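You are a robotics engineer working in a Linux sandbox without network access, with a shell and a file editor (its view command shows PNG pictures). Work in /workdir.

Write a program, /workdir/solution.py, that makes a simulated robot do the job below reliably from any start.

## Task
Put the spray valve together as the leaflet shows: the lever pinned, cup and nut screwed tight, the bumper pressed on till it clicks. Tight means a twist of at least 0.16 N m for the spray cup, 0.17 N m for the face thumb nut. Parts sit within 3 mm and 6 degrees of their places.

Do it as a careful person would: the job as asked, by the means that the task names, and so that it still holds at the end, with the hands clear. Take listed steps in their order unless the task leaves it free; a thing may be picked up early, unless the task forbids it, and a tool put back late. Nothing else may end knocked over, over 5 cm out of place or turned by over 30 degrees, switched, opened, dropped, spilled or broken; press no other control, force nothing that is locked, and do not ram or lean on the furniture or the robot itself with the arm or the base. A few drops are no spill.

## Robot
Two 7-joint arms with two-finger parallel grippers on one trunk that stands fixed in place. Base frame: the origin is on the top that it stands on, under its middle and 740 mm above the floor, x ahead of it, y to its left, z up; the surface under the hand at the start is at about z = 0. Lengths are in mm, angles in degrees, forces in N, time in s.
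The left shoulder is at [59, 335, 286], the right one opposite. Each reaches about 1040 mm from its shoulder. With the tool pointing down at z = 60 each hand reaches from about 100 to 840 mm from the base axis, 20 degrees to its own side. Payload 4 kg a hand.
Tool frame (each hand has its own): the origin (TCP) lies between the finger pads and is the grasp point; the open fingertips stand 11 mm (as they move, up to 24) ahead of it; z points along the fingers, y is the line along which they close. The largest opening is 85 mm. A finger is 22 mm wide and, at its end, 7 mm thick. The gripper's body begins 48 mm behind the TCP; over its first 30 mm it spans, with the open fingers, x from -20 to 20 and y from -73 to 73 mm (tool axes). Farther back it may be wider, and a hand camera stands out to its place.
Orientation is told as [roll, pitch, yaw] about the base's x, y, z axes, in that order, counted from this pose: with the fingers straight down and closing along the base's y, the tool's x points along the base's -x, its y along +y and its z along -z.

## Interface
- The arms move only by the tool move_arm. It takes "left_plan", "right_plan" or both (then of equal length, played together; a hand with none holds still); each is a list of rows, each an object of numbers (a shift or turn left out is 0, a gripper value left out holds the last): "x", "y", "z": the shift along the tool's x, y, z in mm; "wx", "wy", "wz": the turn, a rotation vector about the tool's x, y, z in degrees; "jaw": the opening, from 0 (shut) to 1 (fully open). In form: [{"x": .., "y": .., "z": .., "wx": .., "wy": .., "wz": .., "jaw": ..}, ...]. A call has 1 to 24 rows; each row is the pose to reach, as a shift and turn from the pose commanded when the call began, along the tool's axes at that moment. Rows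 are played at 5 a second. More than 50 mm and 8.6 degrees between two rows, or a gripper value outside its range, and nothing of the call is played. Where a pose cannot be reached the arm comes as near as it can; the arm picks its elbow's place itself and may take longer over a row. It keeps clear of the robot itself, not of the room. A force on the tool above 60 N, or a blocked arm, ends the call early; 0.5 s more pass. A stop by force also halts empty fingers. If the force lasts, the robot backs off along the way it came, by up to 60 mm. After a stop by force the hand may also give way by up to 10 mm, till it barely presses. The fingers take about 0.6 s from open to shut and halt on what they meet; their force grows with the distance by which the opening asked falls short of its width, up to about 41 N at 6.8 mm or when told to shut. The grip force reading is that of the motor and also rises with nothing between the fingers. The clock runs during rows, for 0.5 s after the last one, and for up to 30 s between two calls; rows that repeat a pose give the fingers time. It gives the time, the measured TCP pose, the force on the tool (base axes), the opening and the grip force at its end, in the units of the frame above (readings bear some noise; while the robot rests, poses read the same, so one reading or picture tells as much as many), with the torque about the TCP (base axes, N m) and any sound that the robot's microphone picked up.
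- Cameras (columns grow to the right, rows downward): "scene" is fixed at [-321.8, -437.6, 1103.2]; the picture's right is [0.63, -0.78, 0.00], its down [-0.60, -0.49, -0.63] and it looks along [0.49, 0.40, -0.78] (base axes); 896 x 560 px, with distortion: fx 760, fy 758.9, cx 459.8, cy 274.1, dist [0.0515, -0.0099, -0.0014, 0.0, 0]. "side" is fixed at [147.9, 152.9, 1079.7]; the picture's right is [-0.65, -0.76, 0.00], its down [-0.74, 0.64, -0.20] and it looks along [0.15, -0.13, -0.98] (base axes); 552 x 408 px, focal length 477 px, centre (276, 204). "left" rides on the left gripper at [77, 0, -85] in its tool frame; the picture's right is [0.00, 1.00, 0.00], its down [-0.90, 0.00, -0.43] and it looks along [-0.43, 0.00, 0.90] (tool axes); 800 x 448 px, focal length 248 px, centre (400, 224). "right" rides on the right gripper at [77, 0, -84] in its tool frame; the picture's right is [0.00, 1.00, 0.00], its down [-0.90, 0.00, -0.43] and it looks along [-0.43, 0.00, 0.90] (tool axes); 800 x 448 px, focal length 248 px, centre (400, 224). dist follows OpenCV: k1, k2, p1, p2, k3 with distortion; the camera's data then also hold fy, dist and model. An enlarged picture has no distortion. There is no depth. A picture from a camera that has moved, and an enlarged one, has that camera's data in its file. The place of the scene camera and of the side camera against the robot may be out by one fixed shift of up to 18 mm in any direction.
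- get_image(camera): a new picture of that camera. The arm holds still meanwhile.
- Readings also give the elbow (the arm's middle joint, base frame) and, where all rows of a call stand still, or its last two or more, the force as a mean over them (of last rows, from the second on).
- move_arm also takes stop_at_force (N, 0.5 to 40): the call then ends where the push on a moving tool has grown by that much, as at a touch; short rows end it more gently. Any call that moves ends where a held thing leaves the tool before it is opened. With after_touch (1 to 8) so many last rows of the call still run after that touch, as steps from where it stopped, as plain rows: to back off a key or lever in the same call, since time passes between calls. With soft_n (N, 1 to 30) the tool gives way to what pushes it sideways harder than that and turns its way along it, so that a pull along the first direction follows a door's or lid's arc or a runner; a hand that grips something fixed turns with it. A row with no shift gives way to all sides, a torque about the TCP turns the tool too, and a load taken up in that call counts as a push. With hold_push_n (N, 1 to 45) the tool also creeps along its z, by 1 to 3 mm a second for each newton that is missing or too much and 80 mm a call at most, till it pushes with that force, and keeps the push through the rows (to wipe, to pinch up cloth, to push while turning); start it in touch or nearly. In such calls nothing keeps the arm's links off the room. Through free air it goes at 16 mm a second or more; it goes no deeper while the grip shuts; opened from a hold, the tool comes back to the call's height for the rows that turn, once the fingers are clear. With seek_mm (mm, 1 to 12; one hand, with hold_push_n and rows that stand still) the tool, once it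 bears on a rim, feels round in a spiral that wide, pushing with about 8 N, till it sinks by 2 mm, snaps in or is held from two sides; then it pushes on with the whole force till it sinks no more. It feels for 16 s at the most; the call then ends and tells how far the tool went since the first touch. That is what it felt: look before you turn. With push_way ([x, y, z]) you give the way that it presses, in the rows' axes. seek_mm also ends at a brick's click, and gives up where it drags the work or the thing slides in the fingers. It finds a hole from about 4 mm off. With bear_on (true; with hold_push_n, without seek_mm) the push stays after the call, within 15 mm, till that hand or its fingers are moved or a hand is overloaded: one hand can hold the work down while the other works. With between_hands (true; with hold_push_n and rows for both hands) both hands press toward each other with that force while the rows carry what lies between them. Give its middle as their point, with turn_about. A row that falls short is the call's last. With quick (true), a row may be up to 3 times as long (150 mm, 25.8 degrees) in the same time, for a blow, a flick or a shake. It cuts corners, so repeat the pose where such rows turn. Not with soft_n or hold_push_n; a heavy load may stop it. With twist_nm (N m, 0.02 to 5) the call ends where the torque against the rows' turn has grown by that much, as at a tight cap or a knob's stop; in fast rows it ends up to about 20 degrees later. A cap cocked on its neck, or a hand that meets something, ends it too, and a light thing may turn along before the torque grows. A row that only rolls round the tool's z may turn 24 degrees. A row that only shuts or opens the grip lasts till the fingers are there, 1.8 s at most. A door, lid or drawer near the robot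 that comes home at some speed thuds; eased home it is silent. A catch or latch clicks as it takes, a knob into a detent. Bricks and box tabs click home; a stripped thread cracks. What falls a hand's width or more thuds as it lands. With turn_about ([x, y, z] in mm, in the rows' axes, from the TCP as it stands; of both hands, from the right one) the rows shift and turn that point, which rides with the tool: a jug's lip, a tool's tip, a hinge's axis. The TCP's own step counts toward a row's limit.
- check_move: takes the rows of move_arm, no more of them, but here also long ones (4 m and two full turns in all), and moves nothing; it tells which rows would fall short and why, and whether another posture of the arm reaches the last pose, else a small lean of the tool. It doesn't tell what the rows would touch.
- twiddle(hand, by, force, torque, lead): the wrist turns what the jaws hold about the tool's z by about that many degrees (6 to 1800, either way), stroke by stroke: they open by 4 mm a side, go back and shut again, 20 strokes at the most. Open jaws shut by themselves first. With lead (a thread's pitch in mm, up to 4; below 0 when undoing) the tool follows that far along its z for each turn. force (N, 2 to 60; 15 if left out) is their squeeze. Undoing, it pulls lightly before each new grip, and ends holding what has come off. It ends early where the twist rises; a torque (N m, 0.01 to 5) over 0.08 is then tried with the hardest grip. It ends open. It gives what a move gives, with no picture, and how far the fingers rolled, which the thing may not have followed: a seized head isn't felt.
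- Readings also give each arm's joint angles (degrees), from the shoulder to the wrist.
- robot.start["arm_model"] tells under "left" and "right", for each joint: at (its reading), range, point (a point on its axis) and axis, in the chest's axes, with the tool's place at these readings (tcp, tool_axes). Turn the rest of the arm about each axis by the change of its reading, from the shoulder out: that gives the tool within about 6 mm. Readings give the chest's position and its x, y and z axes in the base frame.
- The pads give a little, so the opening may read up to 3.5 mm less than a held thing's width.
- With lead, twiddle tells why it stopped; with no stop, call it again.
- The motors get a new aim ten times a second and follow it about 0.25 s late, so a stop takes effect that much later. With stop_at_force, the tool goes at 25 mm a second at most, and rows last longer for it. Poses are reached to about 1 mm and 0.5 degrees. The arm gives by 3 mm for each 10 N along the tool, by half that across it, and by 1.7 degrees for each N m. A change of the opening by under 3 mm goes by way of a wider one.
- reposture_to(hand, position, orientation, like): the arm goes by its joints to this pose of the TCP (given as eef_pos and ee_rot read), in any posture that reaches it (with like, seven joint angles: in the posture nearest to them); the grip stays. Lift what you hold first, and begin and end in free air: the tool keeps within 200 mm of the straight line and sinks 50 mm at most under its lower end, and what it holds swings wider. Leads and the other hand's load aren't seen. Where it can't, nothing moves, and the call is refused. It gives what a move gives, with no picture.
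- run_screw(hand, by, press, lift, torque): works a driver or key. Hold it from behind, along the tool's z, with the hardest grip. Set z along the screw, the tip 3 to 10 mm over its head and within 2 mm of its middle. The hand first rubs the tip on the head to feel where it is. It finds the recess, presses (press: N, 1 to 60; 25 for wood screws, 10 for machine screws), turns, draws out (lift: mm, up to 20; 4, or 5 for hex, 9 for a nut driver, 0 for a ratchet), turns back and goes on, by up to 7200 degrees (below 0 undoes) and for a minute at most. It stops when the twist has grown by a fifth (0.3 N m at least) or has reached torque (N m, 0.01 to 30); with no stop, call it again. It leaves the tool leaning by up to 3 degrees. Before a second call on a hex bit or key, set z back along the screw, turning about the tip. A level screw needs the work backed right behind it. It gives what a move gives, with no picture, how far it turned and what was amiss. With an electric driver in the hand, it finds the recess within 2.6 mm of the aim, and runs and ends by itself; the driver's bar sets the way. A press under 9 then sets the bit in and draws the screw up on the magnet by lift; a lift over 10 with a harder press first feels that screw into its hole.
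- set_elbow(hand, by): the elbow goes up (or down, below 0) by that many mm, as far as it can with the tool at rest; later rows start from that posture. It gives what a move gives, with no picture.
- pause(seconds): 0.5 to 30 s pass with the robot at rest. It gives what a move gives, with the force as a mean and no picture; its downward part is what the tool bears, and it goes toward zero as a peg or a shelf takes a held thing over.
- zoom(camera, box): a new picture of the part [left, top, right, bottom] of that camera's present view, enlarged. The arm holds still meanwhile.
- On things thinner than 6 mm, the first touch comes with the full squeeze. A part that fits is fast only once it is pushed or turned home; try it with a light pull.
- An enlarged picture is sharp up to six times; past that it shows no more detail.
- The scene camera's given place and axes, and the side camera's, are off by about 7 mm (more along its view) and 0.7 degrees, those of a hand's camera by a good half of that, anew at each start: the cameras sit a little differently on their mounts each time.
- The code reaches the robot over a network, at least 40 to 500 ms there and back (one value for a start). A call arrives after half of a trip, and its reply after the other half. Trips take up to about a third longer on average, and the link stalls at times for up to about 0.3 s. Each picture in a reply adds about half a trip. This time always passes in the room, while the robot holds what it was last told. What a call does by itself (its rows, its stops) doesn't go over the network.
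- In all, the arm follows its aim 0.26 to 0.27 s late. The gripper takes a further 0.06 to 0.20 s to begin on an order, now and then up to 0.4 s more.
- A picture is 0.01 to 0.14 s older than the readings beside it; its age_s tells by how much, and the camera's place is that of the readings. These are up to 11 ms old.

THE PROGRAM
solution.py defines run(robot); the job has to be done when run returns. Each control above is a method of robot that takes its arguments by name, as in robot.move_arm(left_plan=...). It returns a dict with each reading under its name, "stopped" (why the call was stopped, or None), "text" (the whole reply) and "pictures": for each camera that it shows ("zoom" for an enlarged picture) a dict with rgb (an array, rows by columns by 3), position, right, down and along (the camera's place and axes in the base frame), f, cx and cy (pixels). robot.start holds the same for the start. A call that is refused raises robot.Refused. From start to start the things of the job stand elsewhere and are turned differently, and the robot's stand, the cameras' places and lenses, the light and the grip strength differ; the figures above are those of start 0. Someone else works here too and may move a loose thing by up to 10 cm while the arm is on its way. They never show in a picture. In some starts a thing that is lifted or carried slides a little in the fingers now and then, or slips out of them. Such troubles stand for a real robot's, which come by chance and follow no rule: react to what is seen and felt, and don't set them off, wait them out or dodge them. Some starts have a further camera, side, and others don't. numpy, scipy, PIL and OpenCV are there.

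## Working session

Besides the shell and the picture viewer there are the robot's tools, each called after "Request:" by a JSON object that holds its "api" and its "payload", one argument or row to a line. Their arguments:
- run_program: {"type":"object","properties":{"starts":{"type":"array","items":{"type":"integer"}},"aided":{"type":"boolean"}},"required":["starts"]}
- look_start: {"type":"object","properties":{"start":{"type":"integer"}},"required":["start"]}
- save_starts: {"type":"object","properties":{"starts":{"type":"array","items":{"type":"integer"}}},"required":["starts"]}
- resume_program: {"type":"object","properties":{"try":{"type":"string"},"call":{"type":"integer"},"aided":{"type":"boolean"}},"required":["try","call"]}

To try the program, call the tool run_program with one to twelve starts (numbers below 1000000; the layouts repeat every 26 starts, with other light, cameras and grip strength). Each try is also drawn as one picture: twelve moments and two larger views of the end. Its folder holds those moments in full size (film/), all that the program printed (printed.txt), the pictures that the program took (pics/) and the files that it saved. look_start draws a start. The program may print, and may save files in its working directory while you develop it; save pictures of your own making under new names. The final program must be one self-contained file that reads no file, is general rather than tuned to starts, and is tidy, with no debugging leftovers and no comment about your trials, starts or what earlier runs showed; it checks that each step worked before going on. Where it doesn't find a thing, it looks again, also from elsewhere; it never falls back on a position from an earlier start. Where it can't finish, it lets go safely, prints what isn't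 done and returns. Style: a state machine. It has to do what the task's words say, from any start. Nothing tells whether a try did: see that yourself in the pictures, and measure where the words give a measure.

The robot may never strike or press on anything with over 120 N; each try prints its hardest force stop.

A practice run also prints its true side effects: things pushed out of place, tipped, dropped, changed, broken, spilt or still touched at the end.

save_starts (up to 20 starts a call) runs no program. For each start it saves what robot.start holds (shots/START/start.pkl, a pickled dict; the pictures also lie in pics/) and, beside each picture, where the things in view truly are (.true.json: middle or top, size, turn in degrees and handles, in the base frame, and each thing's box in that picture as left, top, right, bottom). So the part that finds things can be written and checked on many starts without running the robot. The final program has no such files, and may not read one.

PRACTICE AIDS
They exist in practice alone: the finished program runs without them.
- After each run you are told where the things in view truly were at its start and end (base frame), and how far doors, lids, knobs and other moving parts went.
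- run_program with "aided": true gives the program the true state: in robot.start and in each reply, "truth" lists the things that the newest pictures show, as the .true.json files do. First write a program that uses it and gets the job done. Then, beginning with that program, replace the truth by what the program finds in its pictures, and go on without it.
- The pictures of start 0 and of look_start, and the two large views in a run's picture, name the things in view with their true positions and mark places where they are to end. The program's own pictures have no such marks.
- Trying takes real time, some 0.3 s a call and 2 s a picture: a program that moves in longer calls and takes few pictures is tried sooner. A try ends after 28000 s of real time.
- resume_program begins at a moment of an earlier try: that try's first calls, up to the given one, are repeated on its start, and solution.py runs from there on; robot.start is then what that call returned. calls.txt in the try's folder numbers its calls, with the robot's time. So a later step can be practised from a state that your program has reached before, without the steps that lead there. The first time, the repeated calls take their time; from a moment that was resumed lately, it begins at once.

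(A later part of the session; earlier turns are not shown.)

```bash
cd /workdir; cat src/k_bench.py src/l_fetching.py
```

```text
# --------------------------------------------------------------- the bench

LOOSE = (RING, LEVER, BUMPER, CUP, GASKET, FACE, CARTRIDGE, PIN, NUT, RESTRICTOR, STRAINER)
FOOT, HEAD = Part("valve foot", BODY.shape[:1]), Part("valve head", BODY.shape[1:])
# Where the left hand looks from (x, y, z and its camera's bearing), in turn; the right one mirrors it.
STATIONS = ((300, 230, 470, 180), (400, 120, 430, 0), (200, 90, 380, -50), (480, 440, 440, 180), (290, 560, 400, 10))


class Sighting:
    """A part laid onto some views, and how well it fits them."""

    def __init__(self, part, T, views, spans, frame=None, scenery=()):
        frame = shift(*part.centre(T)) if frame is None else frame
        fit = Fit(part.shape, T, views, spans, frame, scenery, part.grain)
        self.pose, self.support = fit.pose, fit.support
        self.merit = fit.support * likeness(part, fit.pose, views, scenery)


class Bench:
    """What is known of the things on the table."""

    def __init__(self, room, hands):
        self.room, self.hands = room, hands
        self.fixtures, self.places, self.fitted, self.mistakes = [], {}, {}, []
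        self.cradles, self.fallen = {}, set()

    @property
    def body(self):
        return self.places[BODY]

    def assembly(self):
        """The body and the parts on it, each with its pose."""
        return [(BODY, self.body), *((part, self.body @ T) for part, T in self.fitted.items())]

    def in_hand(self):
        return [(hand.part, hand.pose @ hand.held) for hand in self.hands if hand.part]

    def scenery(self, *without):
        """What may hide a part near the body."""
        things = [(part.shape, T) for part, T in self.assembly() + self.in_hand() if part not in without]
        return things + [finger for hand in self.hands if hand.part for finger in fingers(hand.pose, hand.opening)]

    def note(self, part, T):
        self.places[part] = T
        things = self.assembly() if part is BODY else [(part, T)]
        self.room.things[part.name] = [solid for thing, U in things for solid in thing.solids(U)]

    def forget(self, part):
        self.places.pop(part, None)
        self.room.things.pop(part.name, None)

    def note_fitted(self, part, T):
        self.forget(part)
        self.fitted[part] = T
        self.note(BODY, self.body)

    def note_loose(self, part, T=None):
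        """A part is not on the body after all; T: where it is, if that is known."""
        self.fitted.pop(part, None)
        self.note(BODY, self.body)
        if T is not None:
            self.note(part, T)

    def tray_under(self, point):
        return next((T for part, T in self.fixtures if part is TRAY and np.all(np.abs(carry(inverse(T), point)[:2]) < [168, 128])), None)

    def level(self, part, point):
        """The height of what a part lies on at a point."""
        if part is BODY:
            return 0.0
        if BODY in self.places and np.all(np.abs(carry(inverse(self.body), point)[:2]) < BODY.high[:2]):
            return PLATE_TOP
        if self.tray_under(point) is None:
            return 0.0
        return part.levels[1] if norm((point - self.cradles.get(part, point))[:2]) < 12.0 else TRAY_FLOOR

    def note_cradle(self, part, T):
        tray = self.tray_under(T[:3, 3])
        if part in CRADLES and tray is not None:
            frame = placed(tray if part.round_about is Z else T, T[:3, 3] * [1, 1, 0])
            self.cradles[part] = T[:3, 3]
            self.room.things[part.name + " cradle"] = [block(frame, low, high) for low, high in CRADLES[part]]

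    # -- the whole table

    def take_station(self, hand, T):
        if abs(T[1, 3]) < 200.0:
            hand.other.make_way()
        hand.travel(T)

    def views_from(self, station):
        views, T = [], placed(pointing(station[3]), station[:3])
        for hand, tool in zip(self.hands, (T, mirrored(T))):
            try:
                self.take_station(hand, tool)
                views.append(hand.overlook())
            except Trouble as trouble:
                print(trouble)
        return views

    def look_again(self, view, points):
        self.take_station(view.hand, view.tool)
        return view.hand.look(points, 12.0)

    def find_fixtures(self, survey):
        for part, solids in ((LEAFLET, leaflet_solids), (TRAY, tray_solids), (TRAY, tray_solids)):
            if sum(other is part for other, _ in self.fixtures) < (2 if part is TRAY else 1):
                merit, T, _ = survey.find(part, self.within_reach, self.fixtures)
                if merit > 0.25:
                    self.fixtures.append((part, placed(T, T[:3, 3] * [1, 1, 0])))
                    self.room.things["%s %d" % (part.name, len(self.fixtures))] = solids(self.fixtures[-1][1])
        return len(self.fixtures) == 3

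    def within_reach(self, places):
        """Which of some places are on the table, in whose middle the leaflet stands, and near enough."""
        near = (places[:, 0] > -150.0) & (np.hypot(places[:, 0], places[:, 1]) < 900.0)
        for T in [T for part, T in self.fixtures if part is LEAFLET]:
            near &= np.abs(carry(inverse(T), places)[:, 1]) < TABLE_HALF + 20.0
        return near

    def find_part(self, survey, part, known, look_again):
        """The merit and the pose of a part's best sighting, set onto what it lies on."""
        def allowed(places):
            wrong = [np.linalg.norm(places[:, :2] - spot[:2], axis=1) < 6.0 for other, spot in self.mistakes if other is part]
            return self.within_reach(places) & (np.sum(wrong, axis=0) < 2)

        if part is BODY:
            whole = [piece.moved(T) for thing, T in [(BODY, np.eye(4)), *self.fitted.items()] for piece in thing.shape]
            merit, T, _ = survey.find(Part(BODY.name, whole, levels=(0.0,)), allowed, known)
            return merit, self.body if T is not None and BODY in self.places and max(apart(T, self.body)) < 4.0 else T
        best = survey.find(part, allowed, known, part.rests[:1], look_again)
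        if len(part.rests) > 1 and best[0] < (0.5 if part in self.fallen else SURE):
            lying = survey.find(part, allowed, known, part.rests[1:], look_again if best[0] < SURE else None)
            best = lying if lying[0] > best[0] + 0.05 else best
        merit, T, view = best
        if T is None:
            return merit, T
        sight = part.centre(T) - view.eye
        return merit, shift(*sight / sight[2] * (self.level(part, T[:3, 3]) - part.foot(T))) @ T

    def survey(self, needed):
        """Find all that lies about anew, from further stations too until the needed parts are found; gives their merits."""
        held = [part for part, _ in self.in_hand()]
        merits = {part: 0.0 for part in (BODY, *LOOSE) if part not in self.fitted and part not in held}
        for station in STATIONS:
            survey = Survey(self.views_from(station))
            complete = self.find_fixtures(survey)
            for part in [part for part, merit in merits.items() if merit < SURE]:
                known = self.fixtures + self.in_hand() + (self.assembly() if merits.get(BODY, 0.0) >= SURE else [])
                known += [(other, self.places[other]) for other in LOOSE if merits.get(other, 0.0) >= SURE]
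                merit, T = self.find_part(survey, part, known, self.look_again if part in needed else None)
                if merit > max(merits[part], DOUBTFUL):
                    merits[part] = merit
                    self.note(part, T)
            if complete and all(merits.get(part, 1.0) >= SURE for part in needed):
                break
        for part in [part for part, merit in merits.items() if merit == 0.0]:
            self.forget(part)
        return merits

    def free_places(self, part, rest):
        """Poses in which a part can lie by itself, on the table or in a tray, at spots that are well spread."""
        solids = above_floor(self.room.solids((part.name,)))
        spots = np.array([(x, y, 8.0) for x in range(170, 561, 15) for y in range(-375, 376, 15)])
        rooms = clearance(spots[:, None], solids, part.radius + 45.0)
        merits = np.where(rooms > 25.0, rooms - 0.1 * np.linalg.norm(spots - [340.0, 0.0, 8.0], axis=1), -np.inf)
        for _ in range(9):
            if merits.max() > -np.inf:
                spot = spots[np.argmax(merits)]
                merits[np.linalg.norm(spots - spot, axis=1) < 70.0] = -np.inf
                level = 0.0 if self.tray_under(spot) is None else TRAY_FLOOR
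                places = [shift(*spot[:2], level) @ turn(Z, yaw) @ rest for yaw in range(0, 360, 30)]
                yield [T for T in places if clearance(carry(T, part.skin), solids) > 12.0]

    # -- close up

    def sight(self, part, T, views, spans, frame=None, scenery=(), least=DOUBTFUL):
        sighting = Sighting(part, T, views, spans, frame, scenery)
        if sighting.merit < least:
            raise Trouble("the %s is not seen where it should be" % part.name)
        return sighting.pose

    def sight_loose(self, part, views):
        """Set right the place of a part that lies about; one that has fallen may lean or be reversed."""
        def attempt(T, lean=0.0):
            swivel = part.has_yaw(T) * np.clip(400.0 / part.radius, 6.0, 10.0)
            pitch = max(lean, 6.0 * (part.round_about is X and part.foot(T) < 7.0))
            frame = shift(*part.centre(T)) @ turn(Z, bearing(T[:3, 0]))
            return Sighting(part, T, views, [6, 6, 4 * (part is not BODY), lean, pitch, swivel], frame, scenery)

        T, scenery = self.places[part], self.scenery(part)
        best, floor = attempt(T), shift(*part.centre(T)[:2], self.level(part, T[:3, 3]))
        if part.round_about is Z and T[2, 2] < 0.9:
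            self.fallen.add(part)
            upright = attempt(floor @ part.rests[0])
            best = upright if upright.merit > 0.9 * best.merit else best
        if part is not BODY and (part in self.fallen or best.merit < SURE):
            for start in [best.pose, T] + [part.reversed(T)] * (part is NUT):
                leaning = attempt(start, 10.0)
                best = leaning if leaning.merit > 1.2 * best.merit else best
        if part.round_about is Z and best.merit < SURE:
            starts = [floor @ part.resting(heading(way) * slope + Z) for slope in (0.4, 1.1) for way in range(0, 360, 45)]
            leaning = attempt(max((attempt(start, 12.0) for start in starts), key=lambda sighting: sighting.merit).pose, 6.0)
            best = leaning if leaning.merit > 1.4 * best.merit else best
        if best.merit < (0.25 if part is BODY else DOUBTFUL):
            self.mistakes.append((part, part.centre(T)))
            raise Trouble("the %s is not seen where it should be" % part.name)
        T, level = best.pose, self.level(part, best.pose[:3, 3])
        if 0.1 < abs(part.foot(T) - level) < 2.0:
            T = Sighting(part, raised(T, level - part.foot(T)), views, [1.5, 1.5, 0, 0, 0, 2.0 * part.has_yaw(T)], scenery=scenery).pose
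        self.note(part, self.right_way_up(part, T, views))

    def right_way_up(self, part, T, views):
        return part.reversed(T) if part in MARKS and part in self.fallen and seems_reversed(part, T, views) else T

    def sight_valve(self, views):
        """Set the body's place right by the look of its head, or of the cup once that is on it."""
        top, body = CUP if CUP in self.fitted else HEAD, raised(self.body, -self.body[2, 3])
        T = body @ self.fitted.get(top, np.eye(4))
        seen = self.sight(top, T, views, [4, 4, 1.5 * (len(views) > 1), 0, 0, 3.0 * (top is HEAD)], shift(*body[:3, 3] + 160.0 * Z),
                          self.scenery(BODY if top is HEAD else top), 0.22)
        body = seen @ inverse(T) @ body
        self.note(BODY, raised(body, np.clip(body[2, 3], -1.5, 1.5) - body[2, 3]))

    def sight_held(self, hand, views):
        """Set right how the part lies in the fingers, in which it may have slid or turned."""
        part, T = hand.part, hand.pose @ hand.held
        frame, scenery = hand.pose @ shift(*tip(part) - 5.0 * Z), self.scenery(part)
        swing_span = min(2.0, 90.0 / part.radius)
        best = Sighting(part, T, views, [*[0.6 * len(views)] * 3, 1.0, swing_span, 1.0], frame, scenery)
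        for pitches, gain in (((0.0,), 1.1), ((-10.0, 10.0, -22.0, 22.0), 1.15)):
            for pitch in pitches:
                wide = Sighting(part, about(frame, turn(Y, pitch)) @ T, views, [5, 1, 5, 2, 6, 2], frame, scenery)
                best = wide if wide.merit > gain * best.merit else best
            if best.merit > SURE:
                break
        if best.merit < DOUBTFUL:
            raise Trouble("the %s is not seen in the fingers" % part.name)
        taken_upright = hand.held[2, 2] < -0.95
        hand.held = inverse(hand.pose) @ (best.pose if taken_upright else self.right_way_up(part, best.pose, views))


# ---------------------------------------------------------------- fetching
# A way is a list of tool poses. A use is a function: for a hand and its grip it gives the cost and the way of what is to be done.

Plan = collections.namedtuple("Plan", "cost hand place grip opening")
NO_WAY = (np.inf, None)


class NoGrip(Trouble):
    """A part cannot be taken as it lies."""


def cheapest(rows):
    return min([NO_WAY, *rows], key=lambda row: row[0])


def hover(part, place, tool):
    """The tool raised till its fingers are well above a part."""
    return raised(tool, carry(place, part.skin)[:, 2].max() - carry(tool, tip(part))[2] + 32.0)


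def remembered(use):
    """A use that is worked out only once for grips that are turned alike."""
    known = {}

    def recall(hand, grip):
        key = hand, grip[:3, :3].round(2).tobytes()
        if key not in known:
            known[key] = use(hand, grip)
        return known[key]

    return recall


class Fetcher:
    """Takes parts up with grips that suit their use, and sets them down."""

    def __init__(self, bench):
        self.bench, self.room, self.hands = bench, bench.room, bench.hands
        self.tried = []

    def best_way(self, hand, part, ways):
        """The cost and the poses of the way that suits a hand best."""
        solids = self.room.solids((BODY.name, part.name, "stand")) + hand.other.solids(parked=True)
        return cheapest((hand.cost(way, WIDTHS[part], solids), way) for way in ways)

    def fitting(self, part, hands):
        """The use of putting a part onto the body, by one of the hands."""
        return lambda hand, grip: self.best_way(hand, part, fitting_ways(part, self.bench.body, grip)) if hand in hands else NO_WAY

    def setting(self, part, hands):
        """The use of setting a part down, if that can be where one of the hands can then take it for fitting."""
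        fitting, stages = remembered(self.fitting(part, hands)), {}

        def stage_cost(place):
            cost = self.plan(part, place, working_grips, fitting, 2.0).cost
            return cost if cost < np.inf else 500.0 + self.plan(part, place, moving_grips, None, 2.0).cost

        def stages_for(rest):
            for places in self.bench.free_places(part, rest):
                yield from zip(map(stage_cost, places) if part.has_yaw(rest) else [*map(stage_cost, places[:1])] * len(places), places)

        def use(hand, grip):
            rest, best = rest_for(part, grip), NO_WAY
            if rest.round(1).tobytes() not in stages:
                stages[rest.round(1).tobytes()] = sorted(stages_for(rest), key=lambda row: row[0])
            solids, opening = self.room.solids((part.name,)) + hand.other.solids(parked=True), WIDTHS[part] + 14.0
            for cost, place in stages[rest.round(1).tobytes()]:
                way = [hover(part, place, place @ grip), place @ grip]
                if cost < best[0] and clearance(carry(way[1], hand_skin(opening)), above_floor(solids)) > 5.0:
                    best = cheapest([best, (cost + hand.cost(way, opening, solids), way)])
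            return best

        return use

    def plan(self, part, T, grips, use, least_room, hands=None):
        """The cheapest of the grips that leave the fingers enough room; one that has been tried in vain costs more."""
        solids = self.room.solids((part.name, "stand", part.name + " cradle" if part.round_about is X else ""))
        best, reaches = Plan(np.inf, *[None] * 4), {}
        for penalty, place, grip, opening in sorted(grips(part, T), key=lambda row: row[0]):
            if penalty >= best.cost:
                break
            tool, skin = place @ grip, np.vstack([hand_skin(opening), hand_skin(WIDTHS[part])])
            tips = carry(tool, skin[skin[:, 2] > -60.0])
            room, room_above = clearance(np.array([tips, tips + 4.0 * Z]), solids, 6.0)
            penalty += 6.0 * (6.0 - room_above) + 150.0 * np.clip(1.0 - room, 0.0, 1.0)
            penalty += 60.0 * sum(np.dot(apart(tool, other), [1.0, 0.5]) < 12.0 for other in self.tried)
            for hand in (hands or self.hands) if room >= least_room and penalty < best.cost else ():
                cost, reach = penalty + (use(hand, grip)[0] if use else 0.0), (hand, tool[:3, :3].round(2).tobytes(), opening)
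                if cost < best.cost and reach not in reaches:
                    reaches[reach] = hand.cost([hover(part, place, tool), tool], opening, solids + hand.other.solids(parked=True))
                if cost + reaches.get(reach, np.inf) < best.cost:
                    best = Plan(cost + reaches[reach], hand, place, grip, opening)
        return best

    def choose_grip(self, part, grips, use, least_room, hands):
        if part not in self.bench.places:
            raise Trouble("the %s has not been found" % part.name)
        plan = self.plan(part, self.bench.places[part], grips, use, least_room, hands)
        if plan.hand is None:
            raise NoGrip("no grip suits the %s as it lies" % part.name)
        return plan

    def take(self, part, use, hands, grips=working_grips):
        """Shut one of the hands on a part."""
        use = use and remembered(use)
        _, hand, place, grip, opening = self.choose_grip(part, grips, use, -1.5, hands)
        hand.other.make_way()
        above = hover(part, place, place @ grip)
        self.tried.append(place @ grip)
        views = hand.look_twice(carry(place, part.skin), hand.aside(above), above, opening)
        self.tried.pop()
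        self.bench.sight_loose(part, views)
        _, hand, place, grip, opening = self.choose_grip(part, grips, use, 0.0, [hand])
        tool, above = place @ grip, hover(part, place, place @ grip)
        self.tried.append(tool)
        hand.travel(above, opening)
        hand.way_out = [above]
        hand.approach(raised(tool, 8.0), 5.0, 4.0)
        hand.trim(raised(tool, 8.0), Z, 0.6)
        flat_ring = part is RING and carry(grip, tip(part, -11.0))[2] > -2.0
        touched = hand.slide(((tool - hand.pose)[2, 3] - 3.0 * flat_ring) * Z, 1.5, stop_at_force=4.0 - flat_ring)["stopped"]
        if (hand.pose - tool)[2, 3] > 2.5:
            raise Trouble("the fingers have met something at the %s" % part.name)
        self.bench.sight(part, place, [hand.look(carry(place, part.skin))], [1.5, 1.5, 0, 0, 0, 0], least=0.1)
        if not (touched or flat_ring):
            hand.trim(tool, within=0.7)
        hand.grip(part, shift(*(inverse(hand.pose) @ tool)[:3, 3] * [1, 0, 1]) @ inverse(grip))
        self.tried.pop()
        self.bench.forget(part)
        return hand

    def lift(self, part, use, hands, grips=working_grips):
        hand = self.take(part, use, hands, grips)
        hand.withdraw()
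        return hand

    def fetch(self, part, hands):
        """The hand that then holds the part for fitting; where no grip will do at once, the part is first moved to a better place."""
        fitting = self.fitting(part, hands)
        for hand in self.hands:
            if hand.part is part and fitting(hand, inverse(hand.held))[1]:
                return hand
            if hand.part is part or hand.part and hand in hands:
                self.put_down(hand, self.setting(hand.part, hands if hand.part is part else self.hands))
        for _ in range(2):
            try:
                return self.lift(part, fitting, hands)
            except NoGrip:
                self.set_aside(part, hands)
        return self.lift(part, fitting, hands)

    def set_aside(self, part, users):
        setting = self.setting(part, users)
        self.put_down(self.lift(part, setting, [hand for hand in self.hands if not hand.part], moving_grips), setting)

    def put_down(self, hand, setting):
        """Lower what the hand holds till the table bears it, and let go."""
        part, (_, way) = hand.part, setting(hand, inverse(hand.held))
        if way is None:
            raise Trouble("there is no place to set the %s down" % part.name)
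        hand.other.make_way()
        hand.travel(way[0])
        hand.way_out = way[:1]
        if not hand.line(raised(way[1], 8.0), 4.0, stop_at_force=2.5)["stopped"]:
            hand.line(raised(way[1], -3.0), 1.5, stop_at_force=2.5)
        place = hand.pose @ hand.held
        hand.release(WIDTHS[part] + 14.0)
        self.bench.note(part, raised(place, self.bench.level(part, place[:3, 3]) - part.foot(place)))
        hand.withdraw()
```

```bash
cd /workdir; cat src/e_hand.py
```

```text
# ------------------------------------------------------------------- hands

GIVE = 0.3  # mm by which the arm yields for each N


class Trouble(Exception):
    """A step did not go as planned."""


class NoWay(Trouble):
    """A hand cannot get to a pose."""


class Misfit(Trouble):
    """A part is seen to sit badly."""


class Link:
    """The line to the robot; it keeps the newest readings."""

    def __init__(self, robot):
        self.robot = robot
        self.readings, self.sounds = dict(robot.start), []

    def call(self, name, **arguments):
        reply = getattr(self.robot, name)(**arguments)
        self.readings.update(reply)
        self.sounds += [word.strip(",;.") for line in reply["text"].splitlines() if line.startswith("heard") for word in line.split()[1:]]
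        return reply


class Hand:
    def __init__(self, link, room, side):
        self.link, self.room, self.side = link, room, side
        self.other = None
        self.part, self.held, self.width = None, np.eye(4), 0.0
        self.way_out, self.trail = [], collections.deque(maxlen=4)
        start = link.robot.start
        self.linkage = Linkage(start["arm_model"][side], np.array(start["chest position"]), side)
        self.correction = np.eye(4)
        self.bias = np.zeros(3)
        self.aim = self.reading
        self.note_bias(View(start["pictures"][side]))
        self.park = placed(pointing(0.0), self.linkage.shoulder + [300.0, 160.0 * self.linkage.out, 90.0])

    def read(self, name):
        return self.link.readings[self.side + "_" + name]

    @property
    def reading(self):
        return from_reading(self.read("eef_pos"), self.read("ee_rot"))

    @property
    def pose(self):
        return shift(*self.bias) @ self.reading

    @property
    def joints(self):
        return np.array(self.read("joint angles"), float)

    @property
    def opening(self):
        return float(self.read("gripper_width"))

    @property
    def load(self):
        """Points on what the hand holds, in the tool frame."""
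        return carry(self.held, self.part.skin[::5]) if self.part else np.zeros((0, 3))

    def grip(self, part, held):
        """Shut the fingers on a part; held: its pose in the tool frame."""
        opening = self.opening
        self.set_fingers(WIDTHS[part] - 10.0)
        if abs(self.opening - WIDTHS[part]) > 3.5:
            self.set_fingers(opening)
            raise Trouble("the fingers did not get hold of the %s" % part.name)
        self.part, self.held, self.width = part, held, self.opening

    def check_hold(self, reply):
        for hand in (self.other, self):
            told = hand is self and "left the tool" in (reply["stopped"] or "")
            if hand.part and (told or hand.opening < hand.width - 4.0):
                name, hand.part = hand.part.name, None
                raise Trouble("the %s has left the fingers" % name)

    def note_bias(self, view):
        """A picture tells the tool's place more exactly than the pose reading does."""
        bias = (view.given @ inverse(MOUNT))[:3, 3] - self.reading[:3, 3]
        if norm(bias) < 2.5:
            self.bias = bias

    # -- moving

    def rows(self, poses, opening=None):
        rows, last = [], np.zeros(3)
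        for T in poses:
            step = inverse(self.aim) @ shift(*-self.bias) @ T
            vector = turn_vector(step)
            last = min((vector + 360.0 * k * unit(vector) for k in (-1, 0, 1)), key=lambda v: norm(v - last))
            row = dict(zip(("x", "y", "z", "wx", "wy", "wz"), map(float, [*step[:3, 3], *last])))
            if opening is not None:
                row["jaw"] = float(np.clip(opening / FULL_OPENING, 0.0, 1.0))
            rows.append(row)
        return rows

    @property
    def goal(self):
        """The pose that the hand was last told to take."""
        return shift(*self.bias) @ self.aim

    def play(self, poses, opening=None, **options):
        """Go through the poses; the reply of the last call, which may have been stopped."""
        for first in range(0, len(poses), 24):
            batch = poses[first:first + 24]
            reply = self.link.call("move_arm", **{self.side + "_plan": self.rows(batch, opening)}, **options)
            self.aim = shift(*-self.bias) @ batch[-1]
            distance, angle = apart(self.aim, self.reading)
            ended = reply["stopped"] or distance > 12.0 or angle > 5.0
            force = np.array(self.read("contact_force"))
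            if ended or opening is None and distance > 2.5 and norm(force) < 2.5:
                self.aim = self.reading
            elif "hold_push_n" in options:
                way = self.reading[:3, :3] @ options.get("push_way", Z)
                self.aim = shift(*-GIVE * way * (force @ way)) @ self.reading
            self.check_hold(reply)
            if ended:
                break
        return reply

    def line(self, T, step=45.0, opening=None, **options):
        return self.play(blend(self.goal, T, step, min(8.0, step)), opening, **options)

    def slide(self, vector, step=45.0, opening=None, **options):
        return self.line(shift(*vector) @ self.goal, step, opening, **options)

    def set_fingers(self, opening, rows=1):
        return self.play([self.goal] * rows, opening)

    def approach(self, T, step=12.0, force=6.0):
        """Go straight to T, which should be free of all touch."""
        if self.line(T, step, stop_at_force=force)["stopped"] or apart(self.pose, T)[0] > 5.0:
            raise Trouble("the %s hand met something on its way" % self.side)

    def trim(self, T, across=np.zeros(3), within=0.35):
        """Take out what is left of the error at T, all of it or that across a direction."""
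        for _ in range(3):
            error = T[:3, 3] - self.pose[:3, 3]
            error -= across * (error @ across)
            if norm(error) <= within:
                break
            self.slide(0.8 * error)

    def press(self, way, force, **options):
        """Creep along a way (in the base frame) until the tool pushes with that force."""
        return self.play([self.goal] * 5, hold_push_n=force, push_way=[float(v) for v in way @ self.goal[:3, :3]], **options)

    def feed(self, way, length, slack, asides):
        """Slide on, giving way at each touch; where the load sticks, try again a little aside. Whether it got far enough."""
        start, origin, gone, asides = self.goal, self.pose, 0.0, list(asides)
        while True:
            self.slide((length - gone) * way, 1.0, stop_at_force=3.0)
            before, gone = gone, (self.pose - origin)[:3, 3] @ way
            if gone > length - slack:
                return True
            if gone < before + 1.0:
                self.slide(-gone * way, 6.0, stop_at_force=6.0)
                if not asides:
                    return False
                aside = shift(*asides.pop(0))
                self.line(aside @ start, 3.0)
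                self.trim(aside @ origin, way, 0.3)
                gone = (self.pose - origin)[:3, 3] @ way

    def release(self, opening):
        self.part = None
        self.set_fingers(opening, 2)

    def withdraw(self):
        """Leave the work by the way that was noted for it; a part that holds the hand back is let go."""
        while self.way_out:
            if self.line(self.way_out[0], 20.0, stop_at_force=8.0)["stopped"] and self.part:
                name = self.part.name
                self.release(self.opening + 8.0)
                raise Trouble("the %s does not come free" % name)
            self.way_out.pop(0)

    def work(self, name, **arguments):
        """A control that moves the hand by itself."""
        reply = self.link.call(name, hand=self.side, **arguments)
        self.aim = self.reading
        self.check_hold(reply)
        return reply

    def solids(self, parked=False):
        """This arm and hand, as an obstacle to the other."""
        T, joints = (self.park, self.linkage.solve(self.park, [15.0])[0]) if parked else (self.pose, self.joints)
        return [*(ball(centre, 62.0) for centre in self.linkage.balls(joints)), post(T, 55, -350, -165),
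                block(T, [-55, -60, -170], [97, 60, -80]), block(T, [-20, -75, -80], [20, 75, -15]),
                block(T, [-11, -self.opening / 2 - 14, -15], [11, self.opening / 2 + 14, 24]),
                *(self.part.solids(T @ self.held) if self.part else ())]

    def room_along(self, poses, joints, skin, solids):
        """How much room the hand and the arm have at each of some poses."""
        arm = clearance(np.array([self.linkage.balls(q)[3:] for q in joints]), solids, 80.0) - 50.0
        return np.minimum(clearance(np.array([carry(T, skin) for T in poses]), solids), arm)

    def halts(self, T, joints):
        """Places to halt at near a pose: drawn back, raised, upright high above it, or folded up to get past the mast."""
        halts = []
        for back, up in ((50, 0), (110, 0), (0, 70), (40, 130), (0, max(300.0 - T[2, 3], 40.0)), (90, 220)):
            P = raised(T @ shift(z=-back), up)
            near = self.linkage.posture(P, joints)
            if near is not None and self.linkage.margin(near) > -5.0:
                halts.append((P, near))
        away = (T[:3, 3] - self.linkage.shoulder) * [1, 1, 0]
        for reach, height, swivel in ((np.clip(norm(away), 300.0, 560.0), 320.0, 15.0), (330.0, 420.0, 15.0), (170.0, 460.0, 0.0)):
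            spot = self.linkage.shoulder * [1, 1, 0] + reach * unit(away) + height * Z
            near = self.linkage.solve(placed(DOWN, spot), [swivel])[0]
            near[6] = np.clip(joints[6], -160.0, 160.0)
            halts.append((placed(self.linkage.forward(near)[0], spot), near))
        return halts

    def route(self, T, barred, least, growth):
        """The quickest way to T as a list of halts (pose and joints), or None; the room asked for grows away from its ends."""
        goal = self.linkage.posture(T, self.joints)
        if goal is None:
            return None
        skin = np.vstack([hand_skin(self.opening)[::3], self.load])
        solids = self.room.solids() + self.other.solids()
        stops = [(self.pose, self.joints), (T, goal)]
        ends = list(zip([self.pose, T], np.minimum(self.room_along(*zip(*stops), skin, solids), least)))
        stops += self.halts(*stops[0]) + self.halts(*stops[1])
        stops += [(self.linkage.forward(self.linkage.rest)[0], self.linkage.rest), *self.trail]

        def toll(start, end):
            """What a leg costs beyond its length: a wide one has to be driven in parts."""
            poses, joints = self.linkage.sweep(*start, *end)
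            wanted = [min(28.0, *(room + growth * np.dot(apart(P, E), [1, 2]) for E, room in ends)) - 2.0 for P in poses]
            if np.any(self.room_along(poses, joints, skin, solids) < wanted):
                return np.inf
            places = np.array([P[:3, 3] for P in poses])
            bulge = np.linalg.norm(places - np.linspace(places[0], places[-1], len(poses)), axis=1).max()
            return bulge * (bulge > 170.0) + 200.0 * (places[:, 2].min() < places[[0, -1], 2].min() - 40.0)

        postures = np.array([joints for _, joints in stops])
        lengths = np.abs(postures[:, None] - postures).max(2) + 22.0
        for start, end in barred:
            lengths[np.ix_(np.abs(postures - start).max(1) < 6.0, np.abs(postures - end).max(1) < 1.0)] = np.inf
        tried = set()
        while True:
            before = csgraph.dijkstra(lengths, indices=0, return_predecessors=True)[1]
            if before[1] < 0:
                return None
            path = [1]
            while path[0] != 0:
                path.insert(0, before[path[0]])
            for leg in zip(path, path[1:]):
                extra = 0.0 if leg in tried else toll(stops[leg[0]], stops[leg[1]])
                tried |= {leg, leg[::-1]}
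                if extra:
                    lengths[leg, leg[::-1]] += extra
                    break
            else:
                return [stops[i] for i in path[1:]]

    def drive(self, T, joints, halvings=2):
        """Go to T by the joints, in halves if the robot finds the move too wide; False if it will not."""
        position, orientation = to_reading(shift(*-self.bias) @ T)
        try:
            self.work("reposture_to", position=position, orientation=orientation, like=[float(q) for q in joints])
        except self.link.robot.Refused:
            halts = list(zip(*self.linkage.sweep(self.pose, self.joints, T, joints)))
            return halvings > 0 and all(self.drive(*halt, halvings - 1) for halt in (halts[len(halts) // 2], (T, joints)))
        distance, angle = apart(self.pose, T)
        if distance > 8.0 or angle > 4.0:
            raise Trouble("the %s arm was stopped on its way" % self.side)
        self.aim = shift(*-self.bias) @ T
        return True

    def travel(self, T, opening=None):
        """Go to T by a way that keeps clear of the room and of the other arm."""
        barred = []
        while len(barred) < 5:
            halts = [] if max(apart(self.pose, T)) < 2.0 else self.route(T, barred, 28.0, 0.15) or self.route(T, barred, 7.0, 0.05)
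            if halts is None:
                break
            for halt in halts:
                self.trail.append((self.pose, self.joints))
                if not self.drive(*halt):
                    barred.append((self.joints, halt[1]))
                    break
            else:
                if opening is not None and abs(opening - self.opening) > 1.5:
                    self.set_fingers(opening)
                return
        raise NoWay("the %s hand finds no way to its goal" % self.side)

    def make_way(self):
        if apart(self.pose, self.park)[0] > 20.0:
            self.travel(self.park)

    def cost(self, poses, opening, solids, room=8.0, fingers=False):
        """The effort of going through some poses; infinite if the arm cannot, or if it or the hand has too little room."""
        postures = [self.linkage.posture(poses[0], self.joints)]
        for T in poses[1:]:
            if postures[-1] is not None:
                postures.append(self.linkage.posture(T, postures[-1]))
        if postures[-1] is None or np.abs(np.diff(postures, axis=0)).max(initial=0.0) > 100.0:
            return np.inf
        margin = self.linkage.margin(np.array(postures)).min()
        skin = hand_skin(opening)
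        if margin < 2.0 or self.room_along(poses, postures, skin[fingers | (skin[:, 2] < -30.0)], solids).min() < room:
            return np.inf
        return 0.15 * np.abs(postures[0] - self.joints).max() + 0.15 * max(0.0, 22.0 - margin) ** 2

    # -- looking

    def aside(self, T):
        """A pose near T from which the camera sees the same things at another angle."""
        solids = self.room.solids() + self.other.solids()
        for rise, way in itertools.product((35.0, 90.0), (180.0, 120.0, -120.0, 70.0, -70.0)):
            P = shift(*65.0 * heading(bearing(T[:3, 0]) + way) + rise * Z) @ T
            if self.cost([P], FULL_OPENING, solids, 15.0, fingers=True) < np.inf:
                return P
        return raised(T, 70.0)

    def watch(self, points, scenery):
        """Go to where the camera sees some points from the side, at a wide angle to the other hand's; whether it got there."""
        target, solids = points.mean(0), self.room.solids() + self.other.solids()
        other_sight = unit((self.other.pose @ MOUNT)[:3, 3] - target)

        def cost(T):
            eye = (T @ MOUNT)[:3, 3]
            effort = self.cost([T], self.opening, solids, 28.0, fingers=True)
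            return effort + 150.0 * hidden(points, eye, scenery).mean() + 120.0 * max(unit(eye - target) @ other_sight, 0.0) ** 2

        poses = [shift(*target) @ pointing(camera) @ turn(X, -22.0 * side) @ shift(-10.0, -140.0 * side, -105.0)
                 for camera in range(0, 360, 20) for side in (1, -1)]
        for effort, k in sorted((cost(T), k) for k, T in enumerate(poses))[:3]:
            try:
                if effort < np.inf:
                    self.travel(poses[k])
                    return True
            except NoWay:
                continue
        return False

    def zoom(self, box):
        """An enlarged picture of this hand's camera, taken at rest; a whole one without a box."""
        for _ in range(4):
            before = self.reading
            if box is None:
                picture = self.link.call("get_image", camera=self.side)["pictures"][self.side]
            else:
                picture = self.link.call("zoom", camera=self.side, box=[int(round(v)) for v in box])["pictures"]["zoom"]
            if np.dot(apart(before, self.reading), [1.0, 2.0]) < 0.6:
                break
        view = View(picture, self.correction)
        self.note_bias(view)
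        view.hand, view.tool, view.opening = self, view.given @ inverse(MOUNT), self.opening
        return view

    def look(self, points, margin=6.0):
        """A picture enlarged to hold some points and a margin round them."""
        c = carry(inverse(self.pose @ MOUNT @ self.correction), points)
        depths, middle = np.maximum(c[:, 2:], 20.0), np.array([WIDTH, HEIGHT]) / 2
        low, high = (FOCAL * (c[:, :2] - margin) / depths).min(0), (FOCAL * (c[:, :2] + margin) / depths).max(0)
        half = middle * np.clip(((high - low) / 2 / middle).max(), 1 / 6, 1.0)
        centre = np.clip(middle + (low + high) / 2, half, 2 * middle - half)
        return self.zoom([*(centre - half), *(centre + half)])

    def look_twice(self, points, first, second, opening=None):
        """Pictures of some points from two poses."""
        views = []
        for T in (first, second):
            self.travel(T, opening)
            views.append(self.look(points, 10.0))
        return views

    def overlook(self):
        """A fine view of all that lies under the hand."""
        return mosaic(self.zoom(None), [self.zoom([u, v, u + 240, v + 135]) for u in (160, 400) for v in (0, 130)])
```

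```bash
cd /workdir; cat src/m_places.py; sed -n 1,290p src/n_job.py
```

```text
# ------------------------------------------------------- places on the body

def lever_pose(gap, angle):
    """The lever with its eye a gap before the hinge, swung out from hanging by an angle."""
    return shift(*HINGE + gap * X) @ turn(Y, -angle) @ pose(np.stack([Z, -X, -Y], 1), 0.0) @ inverse(LEVER_EYE)


# For the parts that go on from above: the height of their foot as they meet the valve, once they are in, and at home.
HEIGHTS = {STRAINER: (SPIGOT_TOP, 176.5, 156.0), RESTRICTOR: (SPIGOT_TOP, 177.5, 170.0), CUP: (SPIGOT_TOP, 175.0, 168.0),
           GASKET: (195.5, 194.5, 186.6), FACE: (213.7, 195.0, 192.5), NUT: (213.7, 211.8, 203.8), BUMPER: (195.5, 193.0, 184.0)}
HOMES = {RING: shift(z=21.5), CARTRIDGE: shift(22.0, 0.0, BORE[2]) @ turn(Z, 180.0), LEVER: lever_pose(0.0, 0.0),
         PIN: shift(*HINGE - 6.3 * Y) @ turn(Z, 90.0), **{part: shift(z=heights[2]) for part, heights in HEIGHTS.items()}}
PITCHES = {CUP: 1.35, NUT: 1.1}
TWISTS = (0.25, 0.25, 0.25, 0.25, 0.25, 0.2, 0.2)
FIRST_TURN = 90.0
LEVER_SWING = 60.0

# The ring snakes down past the hinge and the valve's bore: its centre, the bearing of its grip and its two tilts.
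RING_WAY = [shift(x, y, z) @ turn(Z, grip - 90.0) @ turn(X, -roll) @ turn(Y, pitch) for x, y, z, grip, roll, pitch in (
    (14.5, 0, 215, 105, 0, 0), (14.5, 0, 160, 105, 0, 0), (13.5, 1, 146, 107, 2, 2), (5, 6, 134, 114, 8, 2),
    (6, 4, 107, 113, 19, 2), (5, 7, 90, 119, 15, 5), (-3, 8, 80, 145, 8, 7), (-4, 4, 42, 145, 6, 10), (0, 0, 32, 145, 3, 10))]
# For the parts that go in sideways: how the shut fingers stand at their back end, and how far behind it they wait.
PUSHERS = {CARTRIDGE: (reaching(pointing(0.0, 35.0), [11.0, 0.0, tip_reach(0.0)], CARTRIDGE.low * X), 34.0),
           PIN: (reaching(pointing(0.0), [11.0, 0.0, tip_reach(0.0)], PIN.low * X - 5.5 * Z), 18.0)}


def pushing(part, body, gap):
    return body @ HOMES[part] @ shift(x=-gap) @ PUSHERS[part][0]


def least_gap(grip):
    """How far from home a cartridge that is held so has to be let go, lest the fingers meet the hinge's ears."""
    gaps = np.arange(3.0, 12.6, 0.5)
    return next((gap for gap in gaps if abs(carry(inverse(HOMES[CARTRIDGE] @ shift(x=-gap) @ grip), HINGE)[0]) > 19.3), gaps[-1])


def hanging_way(body, tool):
    """The tool's poses while it lets the pinned lever down."""
    hinge, pads = body @ shift(*HINGE), shift(z=16.0)
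    return [about(hinge, turn(Y, (LEVER_SWING - 8.0) * share)) @ tool @ about(pads, turn(Y, -25.0 * min(1.0, 1.5 * share)))
            for share in np.linspace(0.0, 1.0, 14)[1:]]


def fitting_ways(part, body, grip):
    """The ways by which a part that is held so can be put onto the body."""
    home = body @ HOMES[part]
    if part is RING:
        return [[body @ (T if grip[1, 3] > 0 else mirrored(T)) @ grip for T in RING_WAY]]
    if part is CARTRIDGE:
        return [[home @ shift(x=-48.0) @ grip, home @ shift(x=-7.0) @ grip, pushing(part, body, 0.0)]]
    if part is PIN:
        return [[home @ shift(-38.0, 0.0, 38.0) @ grip, home @ shift(x=-9.0) @ grip]]
    if part is LEVER:
        tools = [body @ lever_pose(gap, LEVER_SWING) @ grip for gap in (40.0, 0.0)]
        return [tools + hanging_way(body, tools[1])[6::6]]
    turns = (0.0, FIRST_TURN / 2, FIRST_TURN) if part in PITCHES and grip[2, 2] < -0.95 else (0.0,)
    return [[body @ shift(z=HEIGHTS[part][0] + lift) @ turn(Z, yaw - by) @ grip for lift, by in ((45, 0), *((0, by) for by in turns))]
            for yaw in range(0, 360, 30)]


def dragging_ways(start, goal):
    """The body's ways over the table, with their penalties; it tips least when drawn along its own y."""
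    step = (goal - start)[:3, 3]
    for yaw in (bearing(start[:3, 0]), bearing(step) + 90.0, bearing(step) - 90.0):
        stops = [start, placed(turn(Z, yaw), start[:3, 3]), placed(turn(Z, yaw), goal[:3, 3]), goal]
        way = [T for A, B in zip(stops, stops[1:]) if max(apart(A, B)) > 0.5 for T in blend(A, B, 7.0, 6.0)]
        yield len(way) + 40.0 * bool(way) + 1.5 * abs(step @ heading(yaw)), way


PLATE = box_skin([-75.0, -60.0, 1.0], [75.0, 60.0, 18.0], 12.0)


# ----------------------------------------------------------------- the job

# The parts in the leaflet's order: the state that puts each on, and the one that finishes and checks it.
STEPS = {RING: ("thread_ring", "centre_ring"), CARTRIDGE: ("insert_cartridge", "push_home"), PIN: ("pin_lever", "push_home"),
         LEVER: ("pin_lever", "hang_lever"), STRAINER: ("drop_in", "check_seat"), RESTRICTOR: ("drop_in", "check_seat"),
         CUP: ("start_thread", "tighten"), GASKET: ("drop_in", "check_seat"), FACE: ("drop_in", "check_seat"),
         NUT: ("start_thread", "tighten"), BUMPER: ("press_on", "check_seat")}
TRIES = 8


class Job:
    """A state machine: each state is a method that gives the name of the next."""

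    def __init__(self, robot):
        self.link, self.room = Link(robot), Room()
        self.hands = [Hand(self.link, self.room, side) for side in ("left", "right")]
        self.hands[0].other, self.hands[1].other = self.hands[::-1]
        self.bench = Bench(self.room, self.hands)
        self.fetcher = Fetcher(self.bench)
        # The ring lies loose and the later steps may jolt it, so it is checked once more at the end.
        self.todo, self.troubles = [BODY, *STEPS, RING], collections.Counter()
        self.worker, self.holder = self.hands[0], None
        self.brought, self.supposed = set(), set()

    @property
    def part(self):
        return self.todo[0] if self.todo else None

    def run(self, state="calibrate"):
        while state != "end":
            try:
                state = self.enter(state)
            except (Trouble, self.link.robot.Refused) as trouble:
                print("In %s: %s" % (state, trouble))
                self.troubles[self.part] += 1
                if self.troubles[self.part] >= TRIES + 3:
                    state = "end"
                elif self.troubles[self.part] >= TRIES or state == "finish":
                    state = "finish"
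                else:
                    state = "choose" if isinstance(trouble, Misfit) else "recover"
        undone = ", ".join(part.name for part in STEPS if part in self.todo)
        print("Not done: " + undone if undone else "The spray valve is put together.")

    def enter(self, state):
        return getattr(self, state)()

    def choose(self):
        if self.part is None:
            return "finish"
        return "stand_body" if self.part is BODY else STEPS[self.part][self.part in self.bench.fitted]

    def next_part(self):
        self.todo.pop(0)
        return "choose"

    # -- getting ready

    def calibrate(self):
        """Find how the hands' cameras sit, by the look of their own fingers."""
        self.room.things["unknown"] = [block(np.eye(4), [200, -900, 0], [900, 900, 270])]
        for hand in self.hands:
            best = 0.0
            for rise in (60.0, 60.0, 0.0):
                correction, support = mount_error(hand.zoom([215, 240, 585, 447]))
                if support > best:
                    best, hand.correction = support, correction
                if best > 0.8:
                    break
                hand.line(raised(hand.goal, rise) @ turn(Z, 20.0))
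        return "survey"

    def survey(self):
        """Find all things anew; a part that was fetched and is nowhere clearly seen may be in its place, which its check will tell."""
        bench, part = self.bench, self.part
        merits = bench.survey((BODY, *LOOSE) if part is BODY else (BODY, part, LEVER if part is PIN else BODY))
        if BODY not in bench.places:
            raise Trouble("the valve body has not been found")
        if self.room.things.pop("unknown", None):
            for thing, T in bench.places.items():
                bench.note_cradle(thing, T)
        if RING in bench.places and norm((bench.places[RING] - bench.body)[:2, 3]) < 30.0:
            bench.note_fitted(RING, HOMES[RING])
        elif part in self.brought and merits.get(part, 1.0) < (0.24 if part not in self.supposed else DOUBTFUL):
            self.supposed.add(part)
            bench.note_fitted(part, HOMES[part])
        if part is not BODY and PIN not in bench.fitted:
            self.todo.insert(0, BODY)
        return "choose"

    def way_to_stand(self):
        """The body's way to a pose on the bare table at which the hands can do all their work."""
        body, loose = self.bench.body, [part.name for part in LOOSE]
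        fixed = self.room.solids(("table", BODY.name, *loose))
        spots = [body[:2, 3], *itertools.product(range(220, 441, 20), range(-200, 261, 20))]
        stands = [body] + [shift(*spot) @ turn(Z, yaw) for spot in spots for yaw in (0, -20, 20)]

        def rooms(poses):
            plates = np.array([carry(T, PLATE) for T in poses])
            return clearance(plates, fixed), np.array([clearance(plates, self.room.things.get(name, []), 45.0) for name in loose])

        room, gaps = rooms(stands)
        penalties = np.array([0.2 * norm(T[:2, 3] - [330.0, 60.0]) + abs(bearing(T[:3, 0])) for T in stands])
        penalties += 2.0 * (45.0 - np.maximum(gaps, 8.0)).sum(0)
        order = np.argsort(penalties + 200.0 * (gaps < 8.0).sum(0) + [0.15 * apart(T, body)[0] for T in stands])
        left, right = self.hands
        needs = ((LEVER, LEVER_GRIPS[0], right), (PIN, PIN_GRIPS[0][1], left),
                 (CARTRIDGE, CARTRIDGE_GRIPS[0][1], left), (RING, ring_grip(45.0), left))
        choices = []
        for k in [k for k in (0, 1, 2, 3, *order) if room[k] >= 8.0]:
            cost = penalties[k]
            for part, grip, hand in needs:
                if cost < np.inf:
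                    cost += self.fetcher.best_way(hand, part, fitting_ways(part, stands[k], grip))[0]
            for penalty, way in dragging_ways(body, stands[k]) if cost < np.inf else ():
                room_along, gaps_along = rooms([body, *way])
                if room_along.min() >= min(4.0, room[0] - 1.0):
                    choices.append((cost + penalty + 200.0 * np.sum(gaps_along.min(1) < 8.0) * bool(way), way))
            if len(choices) >= 50:
                break
        if not choices:
            raise Trouble("there is no place to work on the valve body")
        return min(choices, key=lambda row: row[0])[1]

    def clear_way(self, way):
        plates = np.array([carry(T, PLATE) for T in way])
        with self.room.with_also("stand", [block(T, [-100, -85, 0], [100, 85, 18]) for T in way[::-3]]):
            for part in [part for part in LOOSE if part in self.bench.places]:
                if clearance(plates, self.room.things[part.name]).min() < 8.0:
                    self.fetcher.set_aside(part, self.hands)

    def drag_body(self, way):
        """The body is too heavy to carry, so the hand bears only most of its weight."""
        def dragging(hand, grip):
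            return self.fetcher.best_way(hand, BODY, [[T @ grip for T in way[::-3][::-1]]])

        hand = self.worker = self.fetcher.take(BODY, dragging, self.hands)
        pull = dict(hold_push_n=min(20.0, 0.8 * hand.read("grasp_force")), push_way=[0.0, 0.0, -1.0])
        tools = [T @ inverse(hand.held) for T in way]
        hand.play([hand.goal] * 3 + [raised(T, (hand.goal - T)[2, 3]) for T in tools], **pull)
        place = hand.pose @ hand.held
        hand.way_out = [placed(hand.goal, [*hand.goal[:2, 3], hand.way_out[0][2, 3]])]
        hand.release(WIDTHS[BODY] + 25.0)
        self.bench.note(BODY, shift(*place[:2, 3]) @ turn(Z, bearing(place[:3, 0])))
        hand.withdraw()
        self.bench.sight_loose(BODY, hand.look_twice(carry(self.bench.body, BODY.skin), hand.goal, hand.aside(hand.goal)))

    def stand_body(self):
        """Stand the body where both hands get at it, its hinge away from the robot."""
        for _ in range(9):
            way = self.way_to_stand()
            if not way:
                return self.next_part()
            self.empty_hands()
            self.clear_way(way)
            self.drag_body(way[:16])
        raise Trouble("the valve body does not come to its stand")

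    # -- what the steps share

    def bring(self, part, hands=None):
        """Fetch a part; the hand that holds it, and its way onto the body."""
        hand = self.worker = self.fetcher.fetch(part, hands or self.hands)
        self.brought.add(part)
        return hand, self.way(hand)

    def way(self, hand):
        """The way onto the body for what a hand holds; if there is a choice, its camera stays out of the other hand's sight."""
        ways = fitting_ways(hand.part, self.bench.body, inverse(hand.held))
        for choice in ([way for way in ways if way[0][1, 0] * hand.linkage.out > 0.4], ways):
            way = self.fetcher.best_way(hand, hand.part, choice)[1]
            if way is not None:
                return way
        raise Trouble("the %s has come to lie badly in the fingers" % hand.part.name)

    def valve_top(self):
        if CUP in self.bench.fitted:
            return carry(self.bench.body @ HOMES[CUP], CUP.skin)
        return carry(self.bench.body, HEAD.skin[HEAD.skin[:, 2] > 112.0])

    def over_valve(self, hand, height, turns):
        """The tool upright over the valve, its fingertips at a height, turned from how it is now by one of some angles."""
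        hand.other.make_way()
        tips = self.bench.body[:3, 3] + height * Z
        tools = [reaching(pointing(bearing(hand.pose[:3, 0]) + by), tip(self.part), tips) for by in turns]
        way = self.fetcher.best_way(hand, self.part, [[tool] for tool in tools])[1]
        if way is None:
            raise Trouble("the %s hand cannot get over the valve" % hand.side)
        return way[0]

    def measure(self, hand):
        """Look at the valve and at the part in the fingers, with both cameras if that can be."""
        load = carry(hand.pose, hand.load)
        lookers = [hand] + [hand.other] * hand.other.watch(load, self.bench.scenery(hand.part))
        self.bench.sight_valve([looker.look(self.valve_top()) for looker in lookers])
        self.bench.sight_held(hand, [looker.look(load) for looker in lookers])
        hand.other.make_way()

    def offset(self, part, T):
        """Where a part at T is, seen from its home on the body."""
        return (inverse(self.bench.body @ HOMES[part]) @ T)[:3, 3]

    def let_go(self, hand, gap):
        part = hand.part
        hand.release(WIDTHS[part] + gap)
        self.bench.note_fitted(part, HOMES[part])

    def sight_fitted(self, part, views, spans, start=np.eye(4), pivot=None):
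        """The pose of a part on the body; if it is not seen there, it has to be looked for anew."""
        T = self.bench.body @ HOMES[part]
        frame = placed(T, part.centre(T) if pivot is None else pivot)
        try:
            return self.bench.sight(part, T @ start, views, spans, frame, self.bench.scenery(part), 0.13)
        except Trouble:
            self.bench.note_loose(part)
            raise

    # -- the ring

    def thread_ring(self):
        hand, way = self.bring(RING)
        hand.other.make_way()
        hand.travel(way[0])
        self.measure(hand)
        way = self.way(hand)
        hand.way_out = way[:1]
        hand.line(way[0], 10.0)
        hand.trim(way[0], Z, 0.6)
        error = shift(*(hand.goal - way[0])[:3, 3] * [1, 1, 0])
        path = [error @ P for A, B in zip(way, way[1:]) for P in blend(A, B, 8.0, 5.0)]
        if hand.play(path, stop_at_force=5.0)["stopped"] and (hand.pose @ hand.held)[2, 3] > 42.0:
            hand.way_out = [T for T in way[::-1] if (T @ hand.held)[2, 3] > (hand.pose @ hand.held)[2, 3]]
            raise Trouble("the ring has caught on the body")
        hand.way_out = way[::-1]
        hand.trim(way[-1], Z)
        hand.slide(-14.0 * Z, 2.0, stop_at_force=2.5)
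        hand.slide(Z)
        self.settle_ring(hand, shift(y=40.0 * np.sign(inverse(hand.held)[1, 3]), z=-105.0))
        return "centre_ring"

    def ring_error(self, view, ring):
        """The shift that would centre the ring from the pose that a view shows, judged against the body's foot in that view."""
        foot = self.bench.sight(FOOT, self.bench.body, [view], [4, 4, 0, 0, 0, 2], scenery=self.bench.scenery(), least=0.1)
        return (foot - ring)[:3, 3] * [1, 1, 0]

    def settle_ring(self, hand, retreat):
        """Slide the held ring until it is seen to lie evenly round the post, and leave it there."""
        bench = self.bench
        for _ in range(3):
            hand.way_out = [hand.goal @ shift(z=-25.0), hand.goal @ retreat]
            view = hand.look(carry(bench.body, FOOT.skin))
            ring = Sighting(RING, hand.pose @ hand.held, [view], [8, 8, 0, 0, 0, 0], scenery=bench.scenery(RING))
            error = self.ring_error(view, ring.pose)
            print("NOTE held", error)
            if ring.merit < SURE or norm(error) < 0.7:
                break
            hand.held = inverse(hand.pose) @ ring.pose
            hand.slide(error, 3.0, stop_at_force=4.0)
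        self.let_go(hand, 5.5)
        hand.withdraw()

    def centre_ring(self):
        """See that the ring lies evenly round the body's post, and slide it there if it does not."""
        bench, hand, errors = self.bench, self.worker, []
        bench.note(BODY, raised(bench.body, -bench.body[2, 3]))
        for turns in (range(0, 360, 30), (-150, 180, 150)):
            hand.travel(self.over_valve(hand, 250.0, turns))
            view = hand.look(carry(bench.body, FOOT.skin))
            errors.append(self.ring_error(view, self.sight_fitted(RING, [view], [20, 20, 0, 0, 0, 0])))
        print("NOTE ring", *errors)
        error = np.mean(errors, axis=0)
        if norm(error) < 2.0:
            return self.next_part()
        bench.note_loose(RING, shift(*-error) @ bench.body @ HOMES[RING])
        with self.room.with_also("post", [solid for part, T in bench.assembly() for solid in part.solids(shift(*-error) @ T)]):
            hand = self.worker = self.fetcher.take(RING, None, self.hands, moving_grips)
        hand.slide(Z)
        self.settle_ring(hand, shift(z=-70.0))
        raise Misfit("the ring lay %.1f mm off" % norm(error))

    # -- the cartridge, the lever and its pin

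    def slide_in(self, hand, outside, inside):
        """Put the held part into its hole, from one distance to its home to another."""
        part, home = hand.part, self.bench.body @ HOMES[hand.part]

        def at(gap):
            return home @ shift(x=-gap) @ inverse(hand.held)
```

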